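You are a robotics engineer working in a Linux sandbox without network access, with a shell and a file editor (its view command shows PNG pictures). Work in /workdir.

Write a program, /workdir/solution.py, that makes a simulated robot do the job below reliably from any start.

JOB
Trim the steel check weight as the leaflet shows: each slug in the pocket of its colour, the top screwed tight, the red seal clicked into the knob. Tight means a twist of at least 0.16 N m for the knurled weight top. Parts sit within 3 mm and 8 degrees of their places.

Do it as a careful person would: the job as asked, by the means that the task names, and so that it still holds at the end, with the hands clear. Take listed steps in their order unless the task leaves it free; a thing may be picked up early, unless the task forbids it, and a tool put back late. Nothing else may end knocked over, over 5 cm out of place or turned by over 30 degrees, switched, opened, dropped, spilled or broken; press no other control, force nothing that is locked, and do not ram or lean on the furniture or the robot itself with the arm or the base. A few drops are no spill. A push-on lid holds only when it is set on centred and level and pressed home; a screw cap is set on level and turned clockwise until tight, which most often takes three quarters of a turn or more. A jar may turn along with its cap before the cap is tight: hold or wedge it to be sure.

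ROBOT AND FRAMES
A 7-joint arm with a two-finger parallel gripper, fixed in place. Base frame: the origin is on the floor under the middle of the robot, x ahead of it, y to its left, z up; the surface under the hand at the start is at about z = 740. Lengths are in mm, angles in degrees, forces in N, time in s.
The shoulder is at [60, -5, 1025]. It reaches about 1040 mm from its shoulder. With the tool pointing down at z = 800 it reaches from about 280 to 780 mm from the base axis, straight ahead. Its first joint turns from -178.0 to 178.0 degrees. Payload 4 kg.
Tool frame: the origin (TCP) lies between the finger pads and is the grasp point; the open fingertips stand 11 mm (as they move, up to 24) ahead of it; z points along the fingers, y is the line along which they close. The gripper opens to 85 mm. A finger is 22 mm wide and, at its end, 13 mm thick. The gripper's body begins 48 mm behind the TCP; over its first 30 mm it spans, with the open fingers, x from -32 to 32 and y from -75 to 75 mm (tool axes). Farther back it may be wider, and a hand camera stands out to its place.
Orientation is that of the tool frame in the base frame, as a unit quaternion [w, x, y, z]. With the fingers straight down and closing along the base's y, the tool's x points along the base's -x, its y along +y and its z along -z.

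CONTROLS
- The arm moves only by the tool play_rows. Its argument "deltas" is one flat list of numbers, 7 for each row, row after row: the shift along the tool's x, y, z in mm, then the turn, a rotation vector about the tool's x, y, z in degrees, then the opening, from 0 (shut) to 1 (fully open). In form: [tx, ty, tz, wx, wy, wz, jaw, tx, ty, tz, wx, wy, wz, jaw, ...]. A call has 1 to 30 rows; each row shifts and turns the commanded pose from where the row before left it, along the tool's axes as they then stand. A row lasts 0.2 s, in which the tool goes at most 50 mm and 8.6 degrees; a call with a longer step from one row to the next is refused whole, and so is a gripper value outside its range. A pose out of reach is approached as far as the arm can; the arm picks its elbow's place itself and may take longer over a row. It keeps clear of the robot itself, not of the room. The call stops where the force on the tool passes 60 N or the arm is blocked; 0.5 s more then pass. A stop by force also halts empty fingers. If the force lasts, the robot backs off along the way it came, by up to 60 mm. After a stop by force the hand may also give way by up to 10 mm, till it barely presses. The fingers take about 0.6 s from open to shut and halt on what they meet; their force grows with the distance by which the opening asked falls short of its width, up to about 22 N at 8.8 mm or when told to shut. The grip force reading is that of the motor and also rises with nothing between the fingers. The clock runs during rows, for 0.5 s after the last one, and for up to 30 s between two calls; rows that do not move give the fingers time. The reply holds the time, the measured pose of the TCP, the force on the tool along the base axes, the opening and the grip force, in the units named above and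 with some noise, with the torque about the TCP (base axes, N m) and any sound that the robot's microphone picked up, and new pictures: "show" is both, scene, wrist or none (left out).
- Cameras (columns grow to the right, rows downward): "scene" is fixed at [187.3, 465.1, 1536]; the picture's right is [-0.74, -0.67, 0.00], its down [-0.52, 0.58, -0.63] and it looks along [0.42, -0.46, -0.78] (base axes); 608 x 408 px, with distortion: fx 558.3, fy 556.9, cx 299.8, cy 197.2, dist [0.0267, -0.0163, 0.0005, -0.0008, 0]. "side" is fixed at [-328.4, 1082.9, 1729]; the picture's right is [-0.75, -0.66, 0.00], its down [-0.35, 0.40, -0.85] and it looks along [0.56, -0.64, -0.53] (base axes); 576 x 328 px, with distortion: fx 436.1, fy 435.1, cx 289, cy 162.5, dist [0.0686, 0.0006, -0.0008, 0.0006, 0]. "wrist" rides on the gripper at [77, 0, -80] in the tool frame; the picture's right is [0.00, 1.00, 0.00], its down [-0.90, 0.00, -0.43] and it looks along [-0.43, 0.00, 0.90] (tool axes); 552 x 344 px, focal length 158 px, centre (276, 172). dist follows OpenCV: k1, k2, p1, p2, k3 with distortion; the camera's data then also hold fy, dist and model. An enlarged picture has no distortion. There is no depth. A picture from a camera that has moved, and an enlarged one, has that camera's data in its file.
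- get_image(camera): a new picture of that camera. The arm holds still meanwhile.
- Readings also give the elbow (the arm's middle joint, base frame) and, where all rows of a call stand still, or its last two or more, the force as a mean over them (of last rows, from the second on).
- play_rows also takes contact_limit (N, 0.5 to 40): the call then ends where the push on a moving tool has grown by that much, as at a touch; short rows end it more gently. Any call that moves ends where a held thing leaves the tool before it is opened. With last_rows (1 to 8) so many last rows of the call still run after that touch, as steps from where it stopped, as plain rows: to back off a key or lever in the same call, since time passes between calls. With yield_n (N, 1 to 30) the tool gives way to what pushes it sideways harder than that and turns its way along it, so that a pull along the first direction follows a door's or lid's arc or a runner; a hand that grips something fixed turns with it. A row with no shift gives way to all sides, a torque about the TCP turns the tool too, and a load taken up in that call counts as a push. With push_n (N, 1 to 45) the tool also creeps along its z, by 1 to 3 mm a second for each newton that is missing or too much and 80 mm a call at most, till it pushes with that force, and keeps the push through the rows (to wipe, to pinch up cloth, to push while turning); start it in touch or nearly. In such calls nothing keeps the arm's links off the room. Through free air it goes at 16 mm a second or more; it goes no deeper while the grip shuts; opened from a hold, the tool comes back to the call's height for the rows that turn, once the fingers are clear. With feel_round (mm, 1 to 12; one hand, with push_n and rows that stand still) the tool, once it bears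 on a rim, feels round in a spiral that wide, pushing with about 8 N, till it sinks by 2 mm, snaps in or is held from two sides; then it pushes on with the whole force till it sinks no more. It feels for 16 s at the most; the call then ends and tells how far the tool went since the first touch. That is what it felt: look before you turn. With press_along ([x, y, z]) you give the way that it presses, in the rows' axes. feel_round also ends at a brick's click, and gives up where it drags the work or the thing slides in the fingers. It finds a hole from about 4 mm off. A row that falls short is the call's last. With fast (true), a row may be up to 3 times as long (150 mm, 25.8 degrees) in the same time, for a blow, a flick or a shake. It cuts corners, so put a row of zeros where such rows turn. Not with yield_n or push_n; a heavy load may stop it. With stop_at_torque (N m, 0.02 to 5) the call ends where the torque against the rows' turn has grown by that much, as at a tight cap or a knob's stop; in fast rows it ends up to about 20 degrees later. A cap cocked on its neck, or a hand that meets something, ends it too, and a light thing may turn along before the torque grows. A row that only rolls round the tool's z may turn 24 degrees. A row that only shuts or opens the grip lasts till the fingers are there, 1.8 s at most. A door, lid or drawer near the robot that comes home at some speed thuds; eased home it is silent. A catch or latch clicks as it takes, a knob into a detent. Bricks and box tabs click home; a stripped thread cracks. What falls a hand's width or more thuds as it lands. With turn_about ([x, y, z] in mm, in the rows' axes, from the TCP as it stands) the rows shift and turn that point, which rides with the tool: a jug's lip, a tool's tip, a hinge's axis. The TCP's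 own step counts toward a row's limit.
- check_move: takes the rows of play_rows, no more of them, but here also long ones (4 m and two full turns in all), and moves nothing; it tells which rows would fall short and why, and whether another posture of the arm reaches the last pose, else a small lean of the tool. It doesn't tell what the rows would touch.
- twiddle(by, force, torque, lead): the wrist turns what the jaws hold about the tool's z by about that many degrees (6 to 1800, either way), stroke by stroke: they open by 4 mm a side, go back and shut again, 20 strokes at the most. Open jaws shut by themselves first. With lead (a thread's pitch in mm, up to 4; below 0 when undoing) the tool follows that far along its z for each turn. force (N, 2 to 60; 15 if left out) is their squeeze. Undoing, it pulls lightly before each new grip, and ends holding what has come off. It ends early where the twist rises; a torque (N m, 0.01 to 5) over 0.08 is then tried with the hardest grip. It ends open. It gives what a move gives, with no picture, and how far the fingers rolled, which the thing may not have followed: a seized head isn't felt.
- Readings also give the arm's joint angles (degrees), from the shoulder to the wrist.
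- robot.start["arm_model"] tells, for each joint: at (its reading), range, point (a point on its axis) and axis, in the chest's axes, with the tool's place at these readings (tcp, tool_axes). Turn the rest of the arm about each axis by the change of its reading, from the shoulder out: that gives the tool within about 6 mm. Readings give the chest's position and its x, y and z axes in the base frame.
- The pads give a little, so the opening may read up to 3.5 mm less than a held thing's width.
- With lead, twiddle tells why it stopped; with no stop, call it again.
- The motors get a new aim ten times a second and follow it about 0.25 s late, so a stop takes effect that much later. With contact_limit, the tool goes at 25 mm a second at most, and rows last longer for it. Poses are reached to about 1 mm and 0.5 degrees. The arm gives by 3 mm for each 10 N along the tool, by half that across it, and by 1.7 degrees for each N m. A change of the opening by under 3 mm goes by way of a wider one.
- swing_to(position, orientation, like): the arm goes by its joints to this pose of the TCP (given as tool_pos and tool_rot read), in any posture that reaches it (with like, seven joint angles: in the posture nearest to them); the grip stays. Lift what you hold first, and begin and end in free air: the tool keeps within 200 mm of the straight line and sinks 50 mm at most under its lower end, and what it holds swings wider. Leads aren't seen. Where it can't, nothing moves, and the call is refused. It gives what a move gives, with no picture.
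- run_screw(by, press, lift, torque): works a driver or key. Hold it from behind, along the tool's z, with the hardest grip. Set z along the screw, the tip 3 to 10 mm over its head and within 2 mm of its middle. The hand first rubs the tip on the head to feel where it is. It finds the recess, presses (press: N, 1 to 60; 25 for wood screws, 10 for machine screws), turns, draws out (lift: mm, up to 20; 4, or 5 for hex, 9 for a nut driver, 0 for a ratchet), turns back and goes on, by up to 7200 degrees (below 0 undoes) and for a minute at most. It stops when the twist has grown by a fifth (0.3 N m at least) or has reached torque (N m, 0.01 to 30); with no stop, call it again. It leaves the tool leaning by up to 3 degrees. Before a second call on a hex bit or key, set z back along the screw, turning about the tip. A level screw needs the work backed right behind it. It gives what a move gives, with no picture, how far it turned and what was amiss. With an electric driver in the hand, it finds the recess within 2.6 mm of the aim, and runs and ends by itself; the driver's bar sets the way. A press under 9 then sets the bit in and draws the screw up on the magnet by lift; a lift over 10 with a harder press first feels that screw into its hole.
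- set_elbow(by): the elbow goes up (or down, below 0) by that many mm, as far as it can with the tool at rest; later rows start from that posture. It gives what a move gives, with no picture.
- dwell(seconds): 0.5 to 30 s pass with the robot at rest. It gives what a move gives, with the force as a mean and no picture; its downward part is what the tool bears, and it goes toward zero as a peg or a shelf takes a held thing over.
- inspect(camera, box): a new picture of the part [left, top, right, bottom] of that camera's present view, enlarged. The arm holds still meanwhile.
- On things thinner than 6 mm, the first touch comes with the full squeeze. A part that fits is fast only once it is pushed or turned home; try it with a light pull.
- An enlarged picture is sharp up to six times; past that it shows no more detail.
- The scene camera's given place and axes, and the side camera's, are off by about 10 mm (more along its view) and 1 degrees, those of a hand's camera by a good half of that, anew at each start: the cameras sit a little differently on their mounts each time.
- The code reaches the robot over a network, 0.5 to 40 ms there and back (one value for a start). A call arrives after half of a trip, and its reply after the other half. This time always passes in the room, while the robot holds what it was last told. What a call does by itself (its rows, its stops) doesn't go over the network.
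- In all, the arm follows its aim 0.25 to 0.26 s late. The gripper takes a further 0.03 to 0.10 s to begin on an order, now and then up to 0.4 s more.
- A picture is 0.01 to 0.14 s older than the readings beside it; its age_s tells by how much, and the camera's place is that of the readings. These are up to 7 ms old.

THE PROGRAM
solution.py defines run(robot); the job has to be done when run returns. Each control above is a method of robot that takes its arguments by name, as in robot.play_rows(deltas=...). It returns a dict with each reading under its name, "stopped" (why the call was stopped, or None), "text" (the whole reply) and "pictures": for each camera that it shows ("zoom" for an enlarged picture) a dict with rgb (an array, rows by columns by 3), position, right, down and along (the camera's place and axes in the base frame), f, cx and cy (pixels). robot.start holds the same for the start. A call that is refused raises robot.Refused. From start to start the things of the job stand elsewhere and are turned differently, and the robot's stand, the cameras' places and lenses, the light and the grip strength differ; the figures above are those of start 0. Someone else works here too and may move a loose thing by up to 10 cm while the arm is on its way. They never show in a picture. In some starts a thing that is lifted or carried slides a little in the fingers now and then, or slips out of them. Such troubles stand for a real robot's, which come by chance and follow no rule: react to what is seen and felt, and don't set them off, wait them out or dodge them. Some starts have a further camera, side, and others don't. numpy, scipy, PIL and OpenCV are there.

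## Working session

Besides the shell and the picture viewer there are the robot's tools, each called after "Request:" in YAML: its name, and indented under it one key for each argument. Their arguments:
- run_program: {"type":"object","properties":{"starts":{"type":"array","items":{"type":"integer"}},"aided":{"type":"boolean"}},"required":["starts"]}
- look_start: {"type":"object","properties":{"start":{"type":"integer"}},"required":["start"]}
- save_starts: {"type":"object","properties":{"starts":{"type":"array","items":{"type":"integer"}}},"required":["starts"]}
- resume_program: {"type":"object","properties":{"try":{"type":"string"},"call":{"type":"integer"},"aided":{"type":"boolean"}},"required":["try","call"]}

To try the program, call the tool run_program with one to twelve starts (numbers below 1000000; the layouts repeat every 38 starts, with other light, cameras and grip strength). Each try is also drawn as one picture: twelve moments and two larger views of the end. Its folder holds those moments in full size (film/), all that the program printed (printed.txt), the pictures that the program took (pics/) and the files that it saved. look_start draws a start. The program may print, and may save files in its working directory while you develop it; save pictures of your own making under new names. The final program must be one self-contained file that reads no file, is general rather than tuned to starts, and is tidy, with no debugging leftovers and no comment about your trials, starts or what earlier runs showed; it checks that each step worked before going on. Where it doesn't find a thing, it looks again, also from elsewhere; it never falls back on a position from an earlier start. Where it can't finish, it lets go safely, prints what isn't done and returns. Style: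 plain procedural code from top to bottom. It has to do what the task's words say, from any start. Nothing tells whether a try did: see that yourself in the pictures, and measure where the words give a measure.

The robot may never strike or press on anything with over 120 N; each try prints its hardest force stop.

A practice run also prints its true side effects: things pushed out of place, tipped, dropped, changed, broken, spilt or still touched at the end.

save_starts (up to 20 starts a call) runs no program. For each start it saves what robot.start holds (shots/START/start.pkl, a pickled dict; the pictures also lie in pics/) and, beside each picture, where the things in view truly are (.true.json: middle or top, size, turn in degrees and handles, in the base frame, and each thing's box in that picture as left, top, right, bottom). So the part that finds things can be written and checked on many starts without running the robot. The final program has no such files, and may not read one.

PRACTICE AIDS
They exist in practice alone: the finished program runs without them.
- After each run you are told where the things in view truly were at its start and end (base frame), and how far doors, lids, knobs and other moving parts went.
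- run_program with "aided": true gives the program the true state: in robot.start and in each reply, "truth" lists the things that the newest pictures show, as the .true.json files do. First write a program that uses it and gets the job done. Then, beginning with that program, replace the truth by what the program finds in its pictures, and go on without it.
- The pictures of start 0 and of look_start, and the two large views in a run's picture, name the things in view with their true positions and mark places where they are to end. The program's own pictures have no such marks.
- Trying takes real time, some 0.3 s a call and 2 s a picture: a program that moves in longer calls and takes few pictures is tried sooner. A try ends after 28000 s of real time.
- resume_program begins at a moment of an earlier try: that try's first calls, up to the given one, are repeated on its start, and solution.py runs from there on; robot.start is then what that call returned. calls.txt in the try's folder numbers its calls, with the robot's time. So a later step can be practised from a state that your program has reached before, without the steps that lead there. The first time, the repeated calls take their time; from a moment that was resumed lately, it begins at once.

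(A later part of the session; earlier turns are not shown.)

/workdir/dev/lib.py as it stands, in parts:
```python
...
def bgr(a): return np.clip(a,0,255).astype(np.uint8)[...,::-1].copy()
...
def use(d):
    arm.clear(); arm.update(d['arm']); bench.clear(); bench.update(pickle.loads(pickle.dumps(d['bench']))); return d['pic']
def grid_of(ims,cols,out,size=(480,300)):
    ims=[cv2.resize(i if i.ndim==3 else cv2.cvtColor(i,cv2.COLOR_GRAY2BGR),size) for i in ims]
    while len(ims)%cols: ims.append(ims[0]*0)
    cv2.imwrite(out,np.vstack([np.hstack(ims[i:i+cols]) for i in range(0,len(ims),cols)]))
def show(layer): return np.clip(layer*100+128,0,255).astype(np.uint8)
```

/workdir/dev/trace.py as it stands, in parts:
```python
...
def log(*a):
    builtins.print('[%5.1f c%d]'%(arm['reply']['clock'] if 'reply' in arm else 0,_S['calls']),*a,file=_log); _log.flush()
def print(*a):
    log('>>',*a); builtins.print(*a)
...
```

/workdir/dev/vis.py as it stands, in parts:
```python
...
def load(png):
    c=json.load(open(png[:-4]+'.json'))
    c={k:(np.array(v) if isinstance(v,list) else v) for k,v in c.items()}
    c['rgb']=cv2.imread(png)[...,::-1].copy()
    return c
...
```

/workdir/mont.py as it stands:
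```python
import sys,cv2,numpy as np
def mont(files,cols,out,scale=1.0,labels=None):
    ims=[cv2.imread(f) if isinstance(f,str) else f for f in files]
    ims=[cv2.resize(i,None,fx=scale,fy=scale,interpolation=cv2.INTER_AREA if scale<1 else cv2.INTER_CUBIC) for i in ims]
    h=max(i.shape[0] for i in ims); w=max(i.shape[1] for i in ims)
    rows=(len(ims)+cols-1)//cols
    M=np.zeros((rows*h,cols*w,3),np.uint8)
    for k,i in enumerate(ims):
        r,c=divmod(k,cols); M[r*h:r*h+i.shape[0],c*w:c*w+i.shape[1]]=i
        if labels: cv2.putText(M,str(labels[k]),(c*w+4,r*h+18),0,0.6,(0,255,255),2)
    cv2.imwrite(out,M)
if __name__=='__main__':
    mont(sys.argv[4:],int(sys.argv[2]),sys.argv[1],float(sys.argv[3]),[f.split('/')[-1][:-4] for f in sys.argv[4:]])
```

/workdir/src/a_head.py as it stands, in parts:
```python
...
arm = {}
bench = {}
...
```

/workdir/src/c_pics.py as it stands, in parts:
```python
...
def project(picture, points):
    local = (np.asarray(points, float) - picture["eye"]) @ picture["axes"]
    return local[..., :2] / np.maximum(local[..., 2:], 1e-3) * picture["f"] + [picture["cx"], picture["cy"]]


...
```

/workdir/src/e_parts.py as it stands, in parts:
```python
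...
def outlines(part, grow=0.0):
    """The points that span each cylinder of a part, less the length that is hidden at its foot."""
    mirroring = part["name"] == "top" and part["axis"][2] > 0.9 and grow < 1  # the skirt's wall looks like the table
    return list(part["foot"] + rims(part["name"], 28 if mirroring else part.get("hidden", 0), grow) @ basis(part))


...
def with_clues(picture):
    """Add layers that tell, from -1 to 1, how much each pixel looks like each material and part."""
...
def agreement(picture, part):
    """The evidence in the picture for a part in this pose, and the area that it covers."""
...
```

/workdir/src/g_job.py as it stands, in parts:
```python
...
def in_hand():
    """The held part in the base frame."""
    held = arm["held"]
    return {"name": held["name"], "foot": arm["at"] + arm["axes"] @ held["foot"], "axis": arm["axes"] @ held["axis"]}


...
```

Request:
run_program:
  starts: [7,2,6,13,25,26]
  aided: true

```text
start 7: the program ran to its end; ended at 517 s after 367 calls; force stops 0; side effects: none; picture: runs/018_start7/film.png
truly, at the start (base frame, mm): red tipped slug middle [463.0, 199.0, 754.0], turned 165.0 degrees; blue tipped slug middle [560.0, 314.0, 754.0], turned -67.0 degrees; green tipped slug middle [653.0, 241.0, 754.0], turned -169.0 degrees; yellow tipped slug middle [642.0, 114.0, 754.0], turned -8.0 degrees; knurled weight top middle [649.0, -29.0, 768.0], turned -31.0 degrees; red seal middle [510.0, 397.0, 748.0], turned 81.0 degrees; check weight body middle [527.0, 159.0, 788.0], turned -45.0 degrees; slug holder middle [428.0, 272.0, 747.0], turned -45.0 degrees; check weight leaflet middle [724.0, 365.0, 873.0], turned -46.0 degrees; round pan middle [350.0, 484.0, 753.0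], turned 45.0 degrees; pan carrier middle [226.0, 375.0, 748.0], turned -40.0 degrees
truly, at the end (base frame, mm): red tipped slug middle [527.0, 177.0, 834.0], turned -178.0 degrees; blue tipped slug middle [545.0, 159.0, 834.0], turned -63.0 degrees; green tipped slug middle [527.0, 141.0, 834.0], turned -177.0 degrees; yellow tipped slug middle [509.0, 159.0, 834.0], turned -7.0 degrees; knurled weight top middle [658.0, -44.0, 768.0], turned -32.0 degrees; red seal middle [510.0, 397.0, 748.0], turned 81.0 degrees; check weight body middle [527.0, 159.0, 788.0], turned -45.0 degrees; slug holder middle [428.0, 272.0, 747.0], turned -45.0 degrees; check weight leaflet middle [724.0, 365.0, 873.0], turned -46.0 degrees; round pan middle [350.0, 484.0, 753.0], turned 45.0 degrees; pan carrier middle [226.0, 375.0, 748.0], turned -40.0 degrees; power bank middle [902.0, 53.0, 748.0], turned -33.0 degrees
Trying the red slug again: the red slug would not go into its seat
Trying the top again: the top has left the fingers
Trying the top again: the fingers shut to 0 mm at the knob
Trying the top again: the fingers shut to 0 mm at the knob
Trying the top again: the fingers shut to 0 mm at the knob
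Trying the top again: the fingers shut to 0 mm at the knob
Trying the top again: the fingers shut to 0 mm at the knob
Trying the top again: the fingers shut to 0 mm at the knob
Trying the top again: the fingers shut to 0 mm at the knob
Trying the top again: the fingers shut to 0 mm at the knob
Trying the top again: the fingers shut to 0 mm at the knob
Stopped: the top could not be fitted
Not done: top, seal

start 2: the program ran to its end; ended at 581 s after 445 calls; force stops 0; side effects: none; picture: runs/018_start2/film.png
truly, at the start (base frame, mm): red tipped slug middle [596.0, 137.0, 754.0], turned 78.0 degrees; blue tipped slug middle [736.0, 273.0, 754.0], turned -131.0 degrees; green tipped slug middle [547.0, 301.0, 754.0], turned -58.0 degrees; yellow tipped slug middle [608.0, 372.0, 754.0], turned -1.0 degrees; knurled weight top middle [736.0, -21.0, 768.0], turned 55.0 degrees; red seal middle [770.0, 412.0, 748.0], turned 70.0 degrees; check weight body middle [685.0, 190.0, 788.0], turned -90.0 degrees; slug holder middle [695.0, 340.0, 747.0], turned -90.0 degrees
truly, at the end (base frame, mm): red tipped slug middle [698.0, 203.0, 834.0], turned -173.0 degrees; blue tipped slug middle [726.0, 291.0, 747.0], turned -159.0 degrees; green tipped slug middle [672.0, 177.0, 834.0], turned -11.0 degrees; yellow tipped slug middle [608.0, 372.0, 754.0], turned -1.0 degrees; knurled weight top middle [736.0, -21.0, 768.0], turned 55.0 degrees; red seal middle [770.0, 412.0, 748.0], turned 70.0 degrees; slug holder middle [699.0, 342.0, 747.0], turned -90.0 degrees; check weight body middle [685.0, 190.0, 788.0], turned -90.0 degrees; check weight leaflet middle [920.0, 138.0, 873.0], turned -90.0 degrees; round pan middle [790.0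, 545.0, 753.0], turned 0.0 degrees; pan carrier middle [625.0, 555.0, 748.0], turned -85.0 degrees; magnifying glass middle [1045.0, 490.0, 749.0], turned 7.0 degrees; sticky notes middle [1130.0, 200.0, 745.0], turned -85.0 degrees; display module middle [820.0, 702.0, 751.0], turned -90.0 degrees
Trying the red slug again: the red slug has left the fingers
Trying the red slug again: the red slug does not show in the fingers as it was gripped
Trying the blue slug again: the blue slug has left the fingers
Trying the blue slug again: the fingers met something at the blue slug
Trying the blue slug again: the fingers met something at the blue slug
Trying the blue slug again: the fingers met something at the blue slug
Trying the blue slug again: the fingers met something at the blue slug
Trying the blue slug again: the fingers met something at the blue slug
Trying the blue slug again: the fingers met something at the blue slug
Trying the blue slug again: the fingers met something at the blue slug
Trying the blue slug again: the fingers met something at the blue slug
Trying the blue slug again: the fingers met something at the blue slug
Stopped: the blue slug could not be fitted
Not done: blue slug, yellow slug, top, seal

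start 6: the program ran to its end; ended at 395 s after 287 calls; force stops 0; side effects: none; picture: runs/018_start6/film.png
truly, at the start (base frame, mm): red tipped slug middle [460.0, 117.0, 754.0], turned 161.0 degrees; blue tipped slug middle [564.0, 178.0, 754.0], turned 67.0 degrees; green tipped slug middle [512.0, 351.0, 754.0], turned -63.0 degrees; yellow tipped slug middle [640.0, 177.0, 754.0], turned 34.0 degrees; knurled weight top middle [564.0, -28.0, 768.0], turned 117.0 degrees; red seal middle [655.0, 81.0, 748.0], turned -77.0 degrees; slug holder middle [595.0, 240.0, 747.0], turned -90.0 degrees; check weight body middle [585.0, 90.0, 788.0], turned -90.0 degrees; pan carrier middle [525.0, 455.0, 748.0], turned -85.0 degrees; round pan middle [690.0, 445.0, 753.0], turned 0.0 degrees
truly, at the end (base frame, mm): red tipped slug middle [598.0, 102.0, 834.0], turned 156.0 degrees; blue tipped slug middle [598.0, 77.0, 834.0], turned -18.0 degrees; green tipped slug middle [572.0, 77.0, 834.0], turned -70.0 degrees; yellow tipped slug middle [573.0, 102.0, 834.0], turned 19.0 degrees; knurled weight top middle [585.0, 90.0, 852.0], turned 111.0 degrees; red seal middle [585.0, 90.0, 882.0], turned -37.0 degrees; check weight body middle [585.0, 90.0, 788.0], turned -90.0 degrees; slug holder middle [595.0, 240.0, 747.0], turned -90.0 degrees; check weight leaflet middle [850.0, 45.0, 873.0], turned -88.0 degrees
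The top was screwed on by 3.0 turns, to 0.41 N m.
Done: the slugs are in their pockets, the top is tight and the seal has clicked in.

start 13: the program ran to its end; ended at 370 s after 280 calls; force stops 0; side effects: none; picture: runs/018_start13/film.png
truly, at the start (base frame, mm): red tipped slug middle [493.0, 201.0, 754.0], turned 175.0 degrees; blue tipped slug middle [542.0, 209.0, 754.0], turned -20.0 degrees; green tipped slug middle [746.0, 230.0, 754.0], turned -122.0 degrees; yellow tipped slug middle [504.0, 154.0, 754.0], turned 53.0 degrees; knurled weight top middle [623.0, -50.0, 768.0], turned -163.0 degrees; red seal middle [500.0, 407.0, 748.0], turned 152.0 degrees; check weight body middle [635.0, 140.0, 788.0], turned -90.0 degrees
truly, at the end (base frame, mm): red tipped slug middle [647.0, 153.0, 834.0], turned 174.0 degrees; blue tipped slug middle [648.0, 127.0, 834.0], turned -22.0 degrees; green tipped slug middle [623.0, 127.0, 834.0], turned -124.0 degrees; yellow tipped slug middle [623.0, 153.0, 834.0], turned 55.0 degrees; knurled weight top middle [635.0, 140.0, 852.0], turned -164.0 degrees; red seal middle [635.0, 140.0, 883.0], turned 151.0 degrees; check weight body middle [635.0, 140.0, 788.0], turned -90.0 degrees; slug holder middle [645.0, 290.0, 747.0], turned -90.0 degrees; check weight leaflet middle [918.0, 146.0, 873.0], turned -90.0 degrees
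The top was screwed on by 3.0 turns, to 0.41 N m.
Done: the slugs are in their pockets, the top is tight and the seal has clicked in.

start 25: the program ran to its end; ended at 802 s after 574 calls; force stops 0; side effects: none; picture: runs/018_start25/film.png
truly, at the start (base frame, mm): red tipped slug middle [339.0, 579.0, 754.0], turned 83.0 degrees; blue tipped slug middle [258.0, 433.0, 747.0], turned -95.0 degrees; green tipped slug middle [282.0, 396.0, 754.0], turned 9.0 degrees; yellow tipped slug middle [496.0, 478.0, 754.0], turned 27.0 degrees; knurled weight top middle [513.0, 397.0, 768.0], turned -27.0 degrees; red seal middle [118.0, 595.0, 748.0], turned 168.0 degrees
truly, at the end (base frame, mm): red tipped slug middle [347.0, 498.0, 834.0], turned 52.0 degrees; blue tipped slug middle [373.0, 498.0, 834.0], turned -5.0 degrees; green tipped slug middle [372.0, 473.0, 834.0], turned 6.0 degrees; yellow tipped slug middle [347.0, 473.0, 834.0], turned 32.0 degrees; knurled weight top middle [360.0, 485.0, 852.0], turned -29.0 degrees; red seal middle [360.0, 485.0, 882.0], turned -169.0 degrees; check weight body middle [360.0, 485.0, 788.0], turned 0.0 degrees; slug holder middle [212.0, 484.0, 747.0], turned -9.0 degrees; check weight leaflet middle [391.0, 757.0, 873.0], turned -4.0 degrees
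Trying the blue slug again: no suitable grip on the blue slug was found
Trying the blue slug again: the blue slug has left the fingers
Trying the blue slug again: the blue slug has left the fingers
Trying the blue slug again: the blue slug has left the fingers
The top was screwed on by 3.0 turns, to 0.37 N m.
Done: the slugs are in their pockets, the top is tight and the seal has clicked in.

start 26: the program ran to its end; ended at 420 s after 319 calls; force stops 0; side effects: none; picture: runs/018_start26/film.png
truly, at the start (base frame, mm): red tipped slug middle [582.0, 233.0, 754.0], turned 155.0 degrees; blue tipped slug middle [654.0, 133.0, 754.0], turned -162.0 degrees; green tipped slug middle [601.0, 19.0, 754.0], turned 112.0 degrees; yellow tipped slug middle [471.0, 153.0, 754.0], turned 107.0 degrees; knurled weight top middle [592.0, -127.0, 768.0], turned 163.0 degrees; red seal middle [690.0, 21.0, 748.0], turned 91.0 degrees; check weight body middle [585.0, 140.0, 788.0], turned -90.0 degrees
truly, at the end (base frame, mm): red tipped slug middle [598.0, 152.0, 834.0], turned 97.0 degrees; blue tipped slug middle [597.0, 127.0, 834.0], turned 142.0 degrees; green tipped slug middle [572.0, 127.0, 834.0], turned 155.0 degrees; yellow tipped slug middle [572.0, 152.0, 834.0], turned 113.0 degrees; knurled weight top middle [585.0, 140.0, 852.0], turned 162.0 degrees; red seal middle [585.0, 140.0, 882.0], turned 93.0 degrees; check weight body middle [585.0, 140.0, 788.0], turned -90.0 degrees; slug holder middle [595.0, 290.0, 747.0], turned -90.0 degrees; check weight leaflet middle [851.0, 92.0, 873.0], turned -93.0 degrees
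Trying the red slug again: the red slug has left the fingers
The top was screwed on by 3.0 turns, to 0.39 N m.
Done: the slugs are in their pockets, the top is tight and the seal has clicked in.
```

```bash
cd /workdir; echo == 7; grep -v "see [gybs]\|stop:\|cpu [0-9.]*$" runs/018_start7/log.txt | cut -c1-160 | sed -n '6,50p' | grep -v "see top\|approach"; awk '/picked top/{f=1} f' runs/018_start7/log.txt | cut -c1-160 | head -8; echo == 13; tail -9 runs/018_start13/log.txt | cut -c1-170
```

```text
== 7
[ 53.7 c45]   see red mid [462.9 199.1 754.3] ax [0.0, 0.0, 1.0] q 0.90 err [-0.1  0.1  0.3] tilt 0
[ 58.3 c47]   feel False [-0.4  0.4  0.3]
[ 66.3 c52]   hold [-3.5  0.  42. ] 9.8 red mid [460.6 151.4 876.7] ax [-0.0, 0.0, 1.0] q 0.00 err [-0.4 -0.6  0.7] tilt 0
[ 66.3 c53]   mouth [0.02, 0.39, 0.0]
[ 72.7 c57]   feel True [ 0.5 -0.5 14.1] foot [ 0.5 -0.1 -1.4]
[ 78.9 c62]   hold [-3.5  0.  42. ] 9.8 red mid [461.4 151.8 877.4] ax [-0.0, 0.0, 1.0] q 0.00 err [-0.6 -0.2  0.4] tilt 0
[ 78.9 c63]   mouth [0.16, 0.31, 0.0]
[ 85.4 c67]   feel True [ 0.8  0.4 14.6] foot [ 0.9  0.7 -0.9]
[ 91.6 c72]   hold [-3.5  0.  42. ] 9.8 red mid [460.3 152.2 878.4] ax [-0.0, 0.0, 1.0] q 0.00 err [-0.7  0.2  0.4] tilt 0
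[ 91.6 c73]   mouth [0.04, 0.2, 0.0]
[ 97.8 c77]   feel True [ 1.  -0.5 15.6] foot [2.5 0.2 0.1]
[103.7 c82]   hold [-3.5  0.  42. ] 9.8 red mid [461.6 151.8 877.6] ax [-0.0, 0.0, 1.0] q 0.00 err [-0.4 -0.2  0.6] tilt 0
[103.7 c83]   mouth [-0.01, 0.15, 0.0]
[113.9 c91]   feel True [-0.9  0.4 15.4] foot [-2.2  0.  -0.1]
[120.1 c96]   hold [-3.5  0.  42. ] 9.8 red mid [461.2 152.5 877.6] ax [-0.0, 0.0, 1.0] q 0.00 err [ 0.2 -0.5  0.6] tilt 3
[120.1 c97]   mouth [0.04, 0.37, 0.0]
[126.5 c101]   feel True [-0.2 -0.5 14. ] foot [-0.  -0.2 -1.5]
[132.7 c106]   hold [-4.2  0.  42.6] 11.3 red mid [461.2 151.9 878.1] ax [0.03, 0.01, 1.0] q 0.00 err [ 0.2 -0.1  0.1] tilt 2
[132.7 c107]   mouth [0.28, 0.22, 0.0]
[141.8 c114]   feel True [ 1.5  0.3 15.6] foot [ 4.5  1.7 -0.4]
[148.1 c119]   hold [-4.2  0.  42.6] 11.3 red mid [460.6 151.9 877.9] ax [0.0, -0.0, 1.0] q 0.00 err [-0.4 -0.1 -0.1] tilt 0
[148.1 c120]   mouth [0.11, 0.32, 0.0]
[155.5 c125]   feel True [ 0.6 -0.1 17.7] foot [-2.3 -0.7  1.7]
[157.9 c127] >> Trying the red slug again: the red slug would not go into its seat
[166.5 c130]   feel True [-0.2 -0.6  8.3] foot [  13.9 -148.4  -93.7]
[172.6 c135]   proud red None
[176.2 c138]   see red mid [538.8  28.4 754.3] ax [0.0, 0.0, 1.0] q 1.05 err [-0.2  0.4  0.3] tilt 0
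[178.0 c140]   see red mid [538.9  28.2 754.3] ax [0.0, 0.0, 1.0] q 1.05 err [-0.1  0.2  0.3] tilt 0
[183.8 c144]   feel False [ 1.3  1.2 -0.3]
[192.4 c149]   hold [-1.7 -0.  41.8] -0.0 red mid [457.9 153.  878.4] ax [-0.0, -0.0, 1.0] q 0.00 err [-0.1 -0.   0.4] tilt 0
[330.5 c259] picked top [648.7 -28.9 840.6  15.    0. ] held [-0.2 -0.  65.8] w 36.2 cpu 1.6
[330.5 c259]   approach [18.8  0.2  7. ]
[330.5 c260]    stop: stopped in row 9: the held thing left the tool; the commanded pose is  None [637.4, -16.5, 941.6] [-0.1, 1.5, 0.1] [-0.09, -0.04, 0.0]
[334.9 c261] >> Trying the top again: the top has left the fingers
[339.5 c265]   proud top 4.373650070628164
[349.2 c270]   feel False [ 0.1 -0.3 -0. ]
[351.8 c272] >> Trying the top again: the fingers shut to 0 mm at the knob
[359.3 c276]   proud top 3.418968830130723
== 13
[351.2 c264]   approach [13.7  0.   7. ]
[357.1 c268]   feel False [0.5 0.2 1.2] foot [ 0.5 -0.2 -5.8]
[357.1 c269]    stop:  snap [634.9, 139.9, 906.4] [-0.1, -0.3, -0.2] [0.01, -0.02, 0.03]
[362.0 c273]   proud seal 0.0
[364.8 c277]    stop: stopped in row 8: the force on the tool changed by as much as was aske None [634.4, 139.3, 915.5] [-0.4, 0.0, 1.3] [-0.02, 0.03, -0.02]
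[367.1 c277]   feel True [-0.6 -0.9 12.5]
[368.4 c278]   press 18 1.3 snap
[370.5 c280] >> Done: the slugs are in their pockets, the top is tight and the seal has clicked in.
[370.5 c280] end
```

```bash
cd /workdir && echo == 2; grep -v "see [gyts]\|cpu [0-9.]*$" runs/018_start2/log.txt | cut -c1-160 | sed -n '6,62p' | grep -v "approach"; echo == 25; grep "see blue\|picked blue\|set down\|>>" runs/018_start25/log.txt | cut -c1-150 | head -50
```

```text
== 2
[ 57.9 c46]   see red mid [595.5 136.9 753.7] ax [0.0, 0.0, 1.0] q 1.04 err [-0.5 -0.1 -0.3] tilt 0
[ 61.8 c48]   feel False [-0.2 -0.1 -0.5]
[ 64.5 c51]    stop: stopped in row 8: the held thing left the tool; the commanded pose is  None [629.3, 182.3, 905.7] [-0.5, -1.2, -0.6] [0.0, -0.02, 0.02]
[ 69.7 c52] >> Trying the red slug again: the red slug has left the fingers
[ 73.4 c56]   proud red None
[ 76.3 c64]   see blue mid [735.9 273.7 753.7] ax [0.0, 0.0, 1.0] q 0.88 err [-0.1  0.7 -0.3] tilt 0
[ 76.3 c64]   see red mid [530.8 255.6 749.2] ax [-0.68, 0.73, 0.0] q 0.36 err [-0.2  1.6 -0.8] tilt 90
[ 86.2 c72]   see blue mid [735.5 273.8 753.7] ax [0.0, 0.0, 1.0] q 0.89 err [-0.5  0.8 -0.3] tilt 0
[ 86.2 c72]   see red mid [531.3 255.  749.2] ax [0.68, -0.73, 0.0] q 0.69 err [ 0.3  1.  -0.8] tilt 90
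[ 96.8 c75]   see red mid [530.4 254.6 749.2] ax [-0.68, 0.73, 0.0] q 0.76 err [-0.6  0.6 -0.8] tilt 90
[100.0 c77]   see red mid [530.5 254.6 749.2] ax [0.68, -0.73, 0.0] q 0.69 err [-0.5  0.6 -0.8] tilt 90
[106.3 c80]   feel False [-0.7  0.8 -0.8]
[114.8 c85]    stop: stopped in row 15: the force on the tool changed by as much as was ask None [604.3, 75.7, 769.2] [-0.8, -0.7, 0.3] [0.02, 0.01, 0.0]
[118.4 c85]   feel True [-0.1 -0.4  7.3] foot [ -96.9 -101.   -85.2]
[125.1 c90]   see red mid [601.5  88.2 749.2] ax [-0.17, 0.98, 0.0] q 0.97 err [-0.5  0.2 -0.8] tilt 90
[126.6 c92]   see red mid [601.2  88.4 749.2] ax [-0.17, 0.99, 0.0] q 0.97 err [-0.8  0.4 -0.8] tilt 90
[131.3 c95]   feel False [ 1.9  0.9 -0.5]
[139.4 c100] >> Trying the red slug again: the red slug does not show in the fingers as it was gripped
[149.4 c104]    stop: stopped in row 16: the force on the tool changed by as much as was ask None [612.2, 77.8, 777.0] [-0.2, 0.7, 1.4] [-0.01, -0.01, 0.03]
[153.2 c104]   feel True [1.1 0.2 6.4] foot [ -93.4 -114.3  -95.6]
[160.1 c109]   proud red None
[163.3 c112]   see red mid [602.4  89.7 753.7] ax [0.0, 0.0, 1.0] q 1.06 err [-0.6  0.7 -0.3] tilt 180
[164.8 c114]   see red mid [602.4  89.9 753.7] ax [0.0, 0.0, 1.0] q 1.06 err [-0.6  0.9 -0.3] tilt 180
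[169.7 c117]   feel False [ 0.5  0.9 -0.1]
[177.0 c122]   hold [-0.9  0.  42. ] 0.0 red mid [629.9 181.4 877. ] ax [-0.0, -0.0, 1.0] q 0.00 err [-0.1  0.4 -1. ] tilt 178
[177.0 c123]   mouth [-0.1, 0.03, 0.0]
[182.9 c126]   feel False [-0.1  0.   1.2] foot [ -0.2   0.1 -14.8]
[188.1 c131]   proud red 0.0
[194.7 c142]   see blue mid [736.1 273.8 753.7] ax [0.0, 0.0, 1.0] q 0.88 err [ 0.1  0.8 -0.3] tilt 0
[209.3 c149]   feel False [-0.2 -0.2 -0.5]
[217.1 c154]   hold [ 0.1  0.  42.6] -0.2 green mid [605.4 158.7 876.9] ax [-0.0, -0.0, 1.0] q 0.00 err [-0.6 -0.3 -1.1] tilt 1
[217.1 c155]   mouth [0.0, -0.17, 0.0]
[222.3 c159]    stop: stopped in row 4: the force on the tool changed by as much as was aske None [672.3, 177.5, 876.2] [-0.3, -0.1, -0.2] [0.0, 0.02, 0.0]
[223.8 c159]   feel True [ 0.4 -0.2 13.8] foot [ 0.4 -0.3 -2.2]
[229.8 c164]   hold [ 0.1  0.  42.6] -0.2 green mid [605.3 158.2 878.5] ax [-0.0, 0.01, 1.0] q 0.00 err [-0.7 -0.8 -1.5] tilt 0
[229.8 c165]   mouth [-0.09, -0.54, 0.0]
[234.8 c169]    stop: stopped in row 5: the force on the tool changed by as much as was aske None [672.2, 177.5, 876.0] [0.0, 0.3, 0.1] [0.01, 0.0, 0.02]
[236.3 c169]   feel True [ 0.4  0.1 13.6] foot [ 0.4 -0.6 -2.4]
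[242.7 c174]   hold [ 0.1  0.  42.6] -0.2 green mid [605.3 158.3 878.4] ax [0.0, -0.0, 1.0] q 0.00 err [-1.7 -0.7 -1.6] tilt 1
[242.7 c175]   mouth [-0.24, -0.32, 0.0]
[248.6 c180]    stop: stopped in row 5: the force on the tool changed by as much as was aske None [673.4, 179.0, 877.4] [-0.4, -0.3, 0.7] [-0.02, 0.02, 0.03]
[250.1 c180]   feel True [ 0.3  1.  15. ] foot [ 1.2  1.3 -1. ]
[256.5 c185]   hold [ 0.1  0.  42.6] -0.2 green mid [606.1 158.1 877. ] ax [0.0, 0.0, 1.0] q 0.00 err [-0.9  0.1 -1. ] tilt 0
[256.5 c186]   mouth [-0.04, -0.49, 0.0]
== 25
[ 43.0 c40]   see blue mid [256.6 434.7 746.3] ax [1.0, -0.1, 0.0] q 0.76 err [-1.4  1.7 -0.7] tilt 90
[ 99.1 c82]   see blue mid [256.9 433.5 746.3] ax [-0.99, 0.1, 0.0] q 0.92 err [-1.1  0.5 -0.7] tilt 90
[100.8 c84]   see blue mid [256.8 433.5 746.3] ax [-0.99, 0.1, 0.0] q 0.92 err [-1.2  0.5 -0.7] tilt 90
[127.6 c103]   see blue mid [256.8 433.7 746.3] ax [1.0, -0.1, 0.0] q 0.60 err [-1.2  0.7 -0.7] tilt 90
[129.2 c105]   see blue mid [256.8 433.6 746.3] ax [1.0, -0.1, 0.0] q 0.60 err [-1.2  0.6 -0.7] tilt 90
[135.8 c109] picked blue [242.8 434.7 803.6  -5.6  20. ] held [17.9  0.  30.7] w 13.4 cpu 2.0
[149.5 c114] set down [ 83.3 495.3 810.9  24.4  19.9] cpu 2.5
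[152.7 c117]   see blue mid [110.  507.8 746.3] ax [-0.92, -0.39, 0.0] q 0.85 err [-0.   0.8 -0.7] tilt 90
[154.0 c119]   see blue mid [109.8 507.6 746.3] ax [-0.92, -0.39, 0.0] q 0.86 err [-0.2  0.6 -0.7] tilt 90
[160.3 c123] picked blue [ 91.9 499.9 803.   23.1  40. ] held [11.1 -0.  37.3] w 13.2 cpu 0.8
[170.5 c128] set down [ 63.  488.  802.   24.8  40.2] cpu 0.6
[171.5 c130]   see blue mid [105.  508.9 746.3] ax [-0.91, -0.41, 0.0] q 0.88 err [ 0.   0.9 -0.7] tilt 90
[172.8 c132]   see blue mid [104.9 508.7 746.3] ax [-0.91, -0.42, 0.0] q 0.85 err [-0.1  0.7 -0.7] tilt 90
[179.1 c136] picked blue [ 87.8 500.4 802.   24.5  40. ] held [12.3  0.  38.2] w 13.3 cpu 0.8
[189.2 c141] set down [ 60.1 487.1 801.9  25.3  40.3] cpu 0.6
[190.2 c143]   see blue mid [104.7 508.1 746.3] ax [0.92, 0.38, 0.0] q 0.85 err [-0.3  0.1 -0.7] tilt 90
[191.5 c145]   see blue mid [104.7 508.1 746.3] ax [0.92, 0.38, 0.0] q 0.85 err [-0.3  0.1 -0.7] tilt 90
[198.7 c150] picked blue [ 86.7 500.9 802.6  22.5  40. ] held [11.1 -0.  38.4] w 13.2 cpu 0.7
[209.2 c155] set down [ 62.3 486.9 802.7  24.5  39.9] cpu 0.7
[210.2 c157]   see blue mid [105.5 507.1 746.3] ax [0.93, 0.37, 0.0] q 0.83 err [-0.5  0.1 -0.7] tilt 90
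[211.5 c159]   see blue mid [105.7 506.9 746.3] ax [-0.93, -0.38, 0.0] q 0.84 err [-0.3 -0.1 -0.7] tilt 90
[218.7 c164] picked blue [ 87.1 500.1 803.2  22.   40. ] held [12.7 -0.  39. ] w 13.0 cpu 0.8
[229.8 c169] set down [ 59.7 486.2 802.6  24.7  39.9] cpu 1.3
[230.8 c171]   see blue mid [105.2 507.5 746.3] ax [-0.91, -0.41, 0.0] q 0.86 err [ 0.2  0.5 -0.7] tilt 90
[232.1 c173]   see blue mid [105.  507.7 746.3] ax [0.91, 0.41, 0.0] q 0.87 err [ 0.   0.7 -0.7] tilt 90
[238.5 c177] picked blue [ 87.2 499.7 802.8  24.4  40. ] held [11.5 -0.  38.3] w 13.2 cpu 1.0
[249.0 c182] set down [ 61.1 487.4 802.2  25.   40.6] cpu 0.8
[249.0 c182] >> Trying the blue slug again: no suitable grip on the blue slug was found
[258.8 c188]   see blue mid [105.4 509.  746.3] ax [0.91, 0.41, 0.0] q 0.88 err [-0.6  1.  -0.7] tilt 90
[260.1 c190]   see blue mid [105.3 508.8 746.3] ax [0.91, 0.41, 0.0] q 0.86 err [-0.7  0.8 -0.7] tilt 90
[267.3 c195] picked blue [ 88.  501.2 802.2  24.1  40. ] held [11.7  0.  37.2] w 13.4 cpu 1.1
[277.8 c200] set down [ 63.2 487.  801.4  24.8  39.8] cpu 0.8
[278.8 c202]   see blue mid [106.1 507.9 746.3] ax [0.91, 0.42, 0.0] q 0.88 err [ 0.1  0.9 -0.7] tilt 90
[280.3 c204]   see blue mid [106.1 507.7 746.3] ax [0.91, 0.42, 0.0] q 0.87 err [ 0.1  0.7 -0.7] tilt 90
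[286.6 c208] picked blue [ 89.1 500.3 802.5  25.   40. ] held [12.   0.  37.6] w 13.3 cpu 1.1
[297.2 c213] set down [ 61.6 487.  802.   25.3  39.8] cpu 0.8
[299.2 c216]   see blue mid [104.7 507.7 746.3] ax [0.91, 0.41, 0.0] q 0.84 err [-0.3  0.7 -0.7] tilt 90
[300.6 c218]   see blue mid [104.8 507.6 746.3] ax [-0.91, -0.4, 0.0] q 0.86 err [-0.2  0.6 -0.7] tilt 90
[307.0 c222] picked blue [ 87.3 499.6 802.4  23.9  40. ] held [11.5 -0.  37.1] w 13.1 cpu 1.1
[317.4 c227] set down [ 61.1 487.3 801.4  24.9  40.2] cpu 0.8
[318.4 c229]   see blue mid [104.5 507.8 746.3] ax [-0.91, -0.42, 0.0] q 0.87 err [-0.5 -0.2 -0.7] tilt 90
[319.8 c231]   see blue mid [104.6 508.  746.3] ax [-0.91, -0.42, 0.0] q 0.87 err [-0.4 -0.  -0.7] tilt 90
[326.2 c235] picked blue [ 87.3 499.4 802.3  25.   40. ] held [11.  -0.  37.4] w 13.3 cpu 0.9
[336.7 c240] set down [ 62.  487.2 801.6  25.   40.5] cpu 0.8
[337.7 c242]   see blue mid [105.7 508.3 746.3] ax [0.9, 0.43, 0.0] q 0.88 err [-0.3  0.3 -0.7] tilt 90
[339.0 c244]   see blue mid [105.8 508.3 746.3] ax [-0.91, -0.42, 0.0] q 0.88 err [-0.2  0.3 -0.7] tilt 90
[345.4 c248] picked blue [ 88.6 500.5 802.7  25.   40. ] held [10.8 -0.  37.6] w 13.2 cpu 0.7
[356.0 c253] set down [ 62.6 486.2 802.8  25.   39.9] cpu 0.7
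[357.0 c255]   see blue mid [105.3 506.9 746.3] ax [0.91, 0.41, 0.0] q 0.87 err [-0.7  0.9 -0.7] tilt 90
[358.4 c257]   see blue mid [105.  506.8 746.3] ax [0.91, 0.41, 0.0] q 0.86 err [-1.   0.8 -0.7] tilt 90
```

```bash
cd /workdir && grep "see blue\|feel\|>>\|picked" runs/018_start2/log.txt | cut -c1-150 | awk '/blue slug has left/{f=1} f' | head -14; grep "picked red\|set down" runs/018_start2/log.txt; cat > t.py <<'E'
exec(open('dev/lib.py').read())
def draw(p,part,im,col=(0,255,255)):
    for c in outlines(part): cv2.polylines(im,[cv2.convexHull(np.int32(project(p,c)))],True,col,1)
D,B=pickle.load(open('runs/018_start2/log.pkl','rb')); ims=[]
for d in D:
    if d['calls'] in (77,100):
        p=with_clues(use(d)); im=bgr(p['rgb']); part=in_hand() if arm['held'] else bench['parts']['red']; draw(p,part,im); ims+=[im,show(p['red','wall'])]; print(agreement(p,part))
d=D[-1]; p=with_clues(use(d)); im=bgr(p['rgb']); draw(p,bench['parts']['blue'],im); ims+=[im]; print(d['arm']['pose'])
m=np.zeros((*B['bare'].shape,3),np.uint8); m[B['bare']]=(0,120,0); m[B['littered']]=(0,0,255)
c=B['cells'][0,0]; x,y=(np.array([726,291])-c[:2])/4; cv2.circle(m,(int(x),int(y)),2,(255,255,0),-1)
ims+=[cv2.resize(m[::-1],(900,900),interpolation=0)[170:545,150:750]]
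grid_of(ims,3,'v/a.png',(600,375))
E
python3 t.py
```

```text
[286.5 c206] >> Trying the blue slug again: the blue slug has left the fingers
[293.7 c218]   see blue mid [726.1 292.2 746.2] ax [0.36, -0.93, 0.0] q 0.70 err [ 0.1  1.2 -0.8] tilt 90
[303.6 c221]   see blue mid [725.7 290.9 746.2] ax [-0.36, 0.93, 0.0] q 0.52 err [-0.3 -0.1 -0.8] tilt 90
[306.4 c224]   see blue mid [725.9 291.  746.2] ax [-0.36, 0.93, 0.0] q 0.50 err [-0.1 -0.  -0.8] tilt 90
[309.8 c226]   feel True [-0.8 -0.5 11.7]
[312.7 c228] >> Trying the blue slug again: the fingers met something at the blue slug
[318.8 c239]   see blue mid [726.  292.5 746.2] ax [0.37, -0.93, 0.0] q 0.42 err [ 0.   1.5 -0.8] tilt 90
[328.3 c247]   see blue mid [726.4 290.9 746.2] ax [0.32, -0.95, 0.0] q 0.73 err [ 0.4 -0.1 -0.8] tilt 90
[336.5 c250]   see blue mid [725.6 291.3 746.2] ax [-0.35, 0.94, 0.0] q 0.49 err [-0.4  0.3 -0.8] tilt 90
[338.6 c252]   see blue mid [725.6 291.2 746.2] ax [0.35, -0.94, 0.0] q 0.52 err [-0.4  0.2 -0.8] tilt 90
[343.0 c254]   feel True [ 0.9 -0.5 12.2]
[345.9 c256] >> Trying the blue slug again: the fingers met something at the blue slug
[352.1 c267]   see blue mid [726.  292.2 746.2] ax [-0.35, 0.94, 0.0] q 0.49 err [-0.   1.2 -0.8] tilt 90
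[362.3 c275]   see blue mid [726.8 290.9 746.2] ax [0.29, -0.96, 0.0] q 0.73 err [ 0.8 -0.1 -0.8] tilt 90
[ 64.5 c50] picked red [595.4 136.7 816.5  15.    0. ] held [ 0.2 -0.  41.5] w 18.9 cpu 9.4
[109.0 c82] picked red [539.7 244.7 803.1 132.7  20. ] held [18.5  0.  26.6] w 18.7 cpu 16.4
[121.3 c87] set down [606.3  60.8 811.8  99.5  20. ] cpu 1.1
[133.9 c97] picked red [606.3  66.2 799.2  99.9  60. ] held [ 6.5 -0.  38.9] w 19.1 cpu 1.1
[156.0 c106] set down [625.7  60.  816.  -51.1 -30.1] cpu 1.6
[172.4 c119] picked red [602.   90.3 816.1  15.    0. ] held [-0.9  0.  42. ] w 18.9 cpu 1.4
(5707.164016723633, 7303.2236328125)
(-1441.4430465698242, 19409.224609375)
[720.37 288.95 810.84  21.68   0.  ]
```

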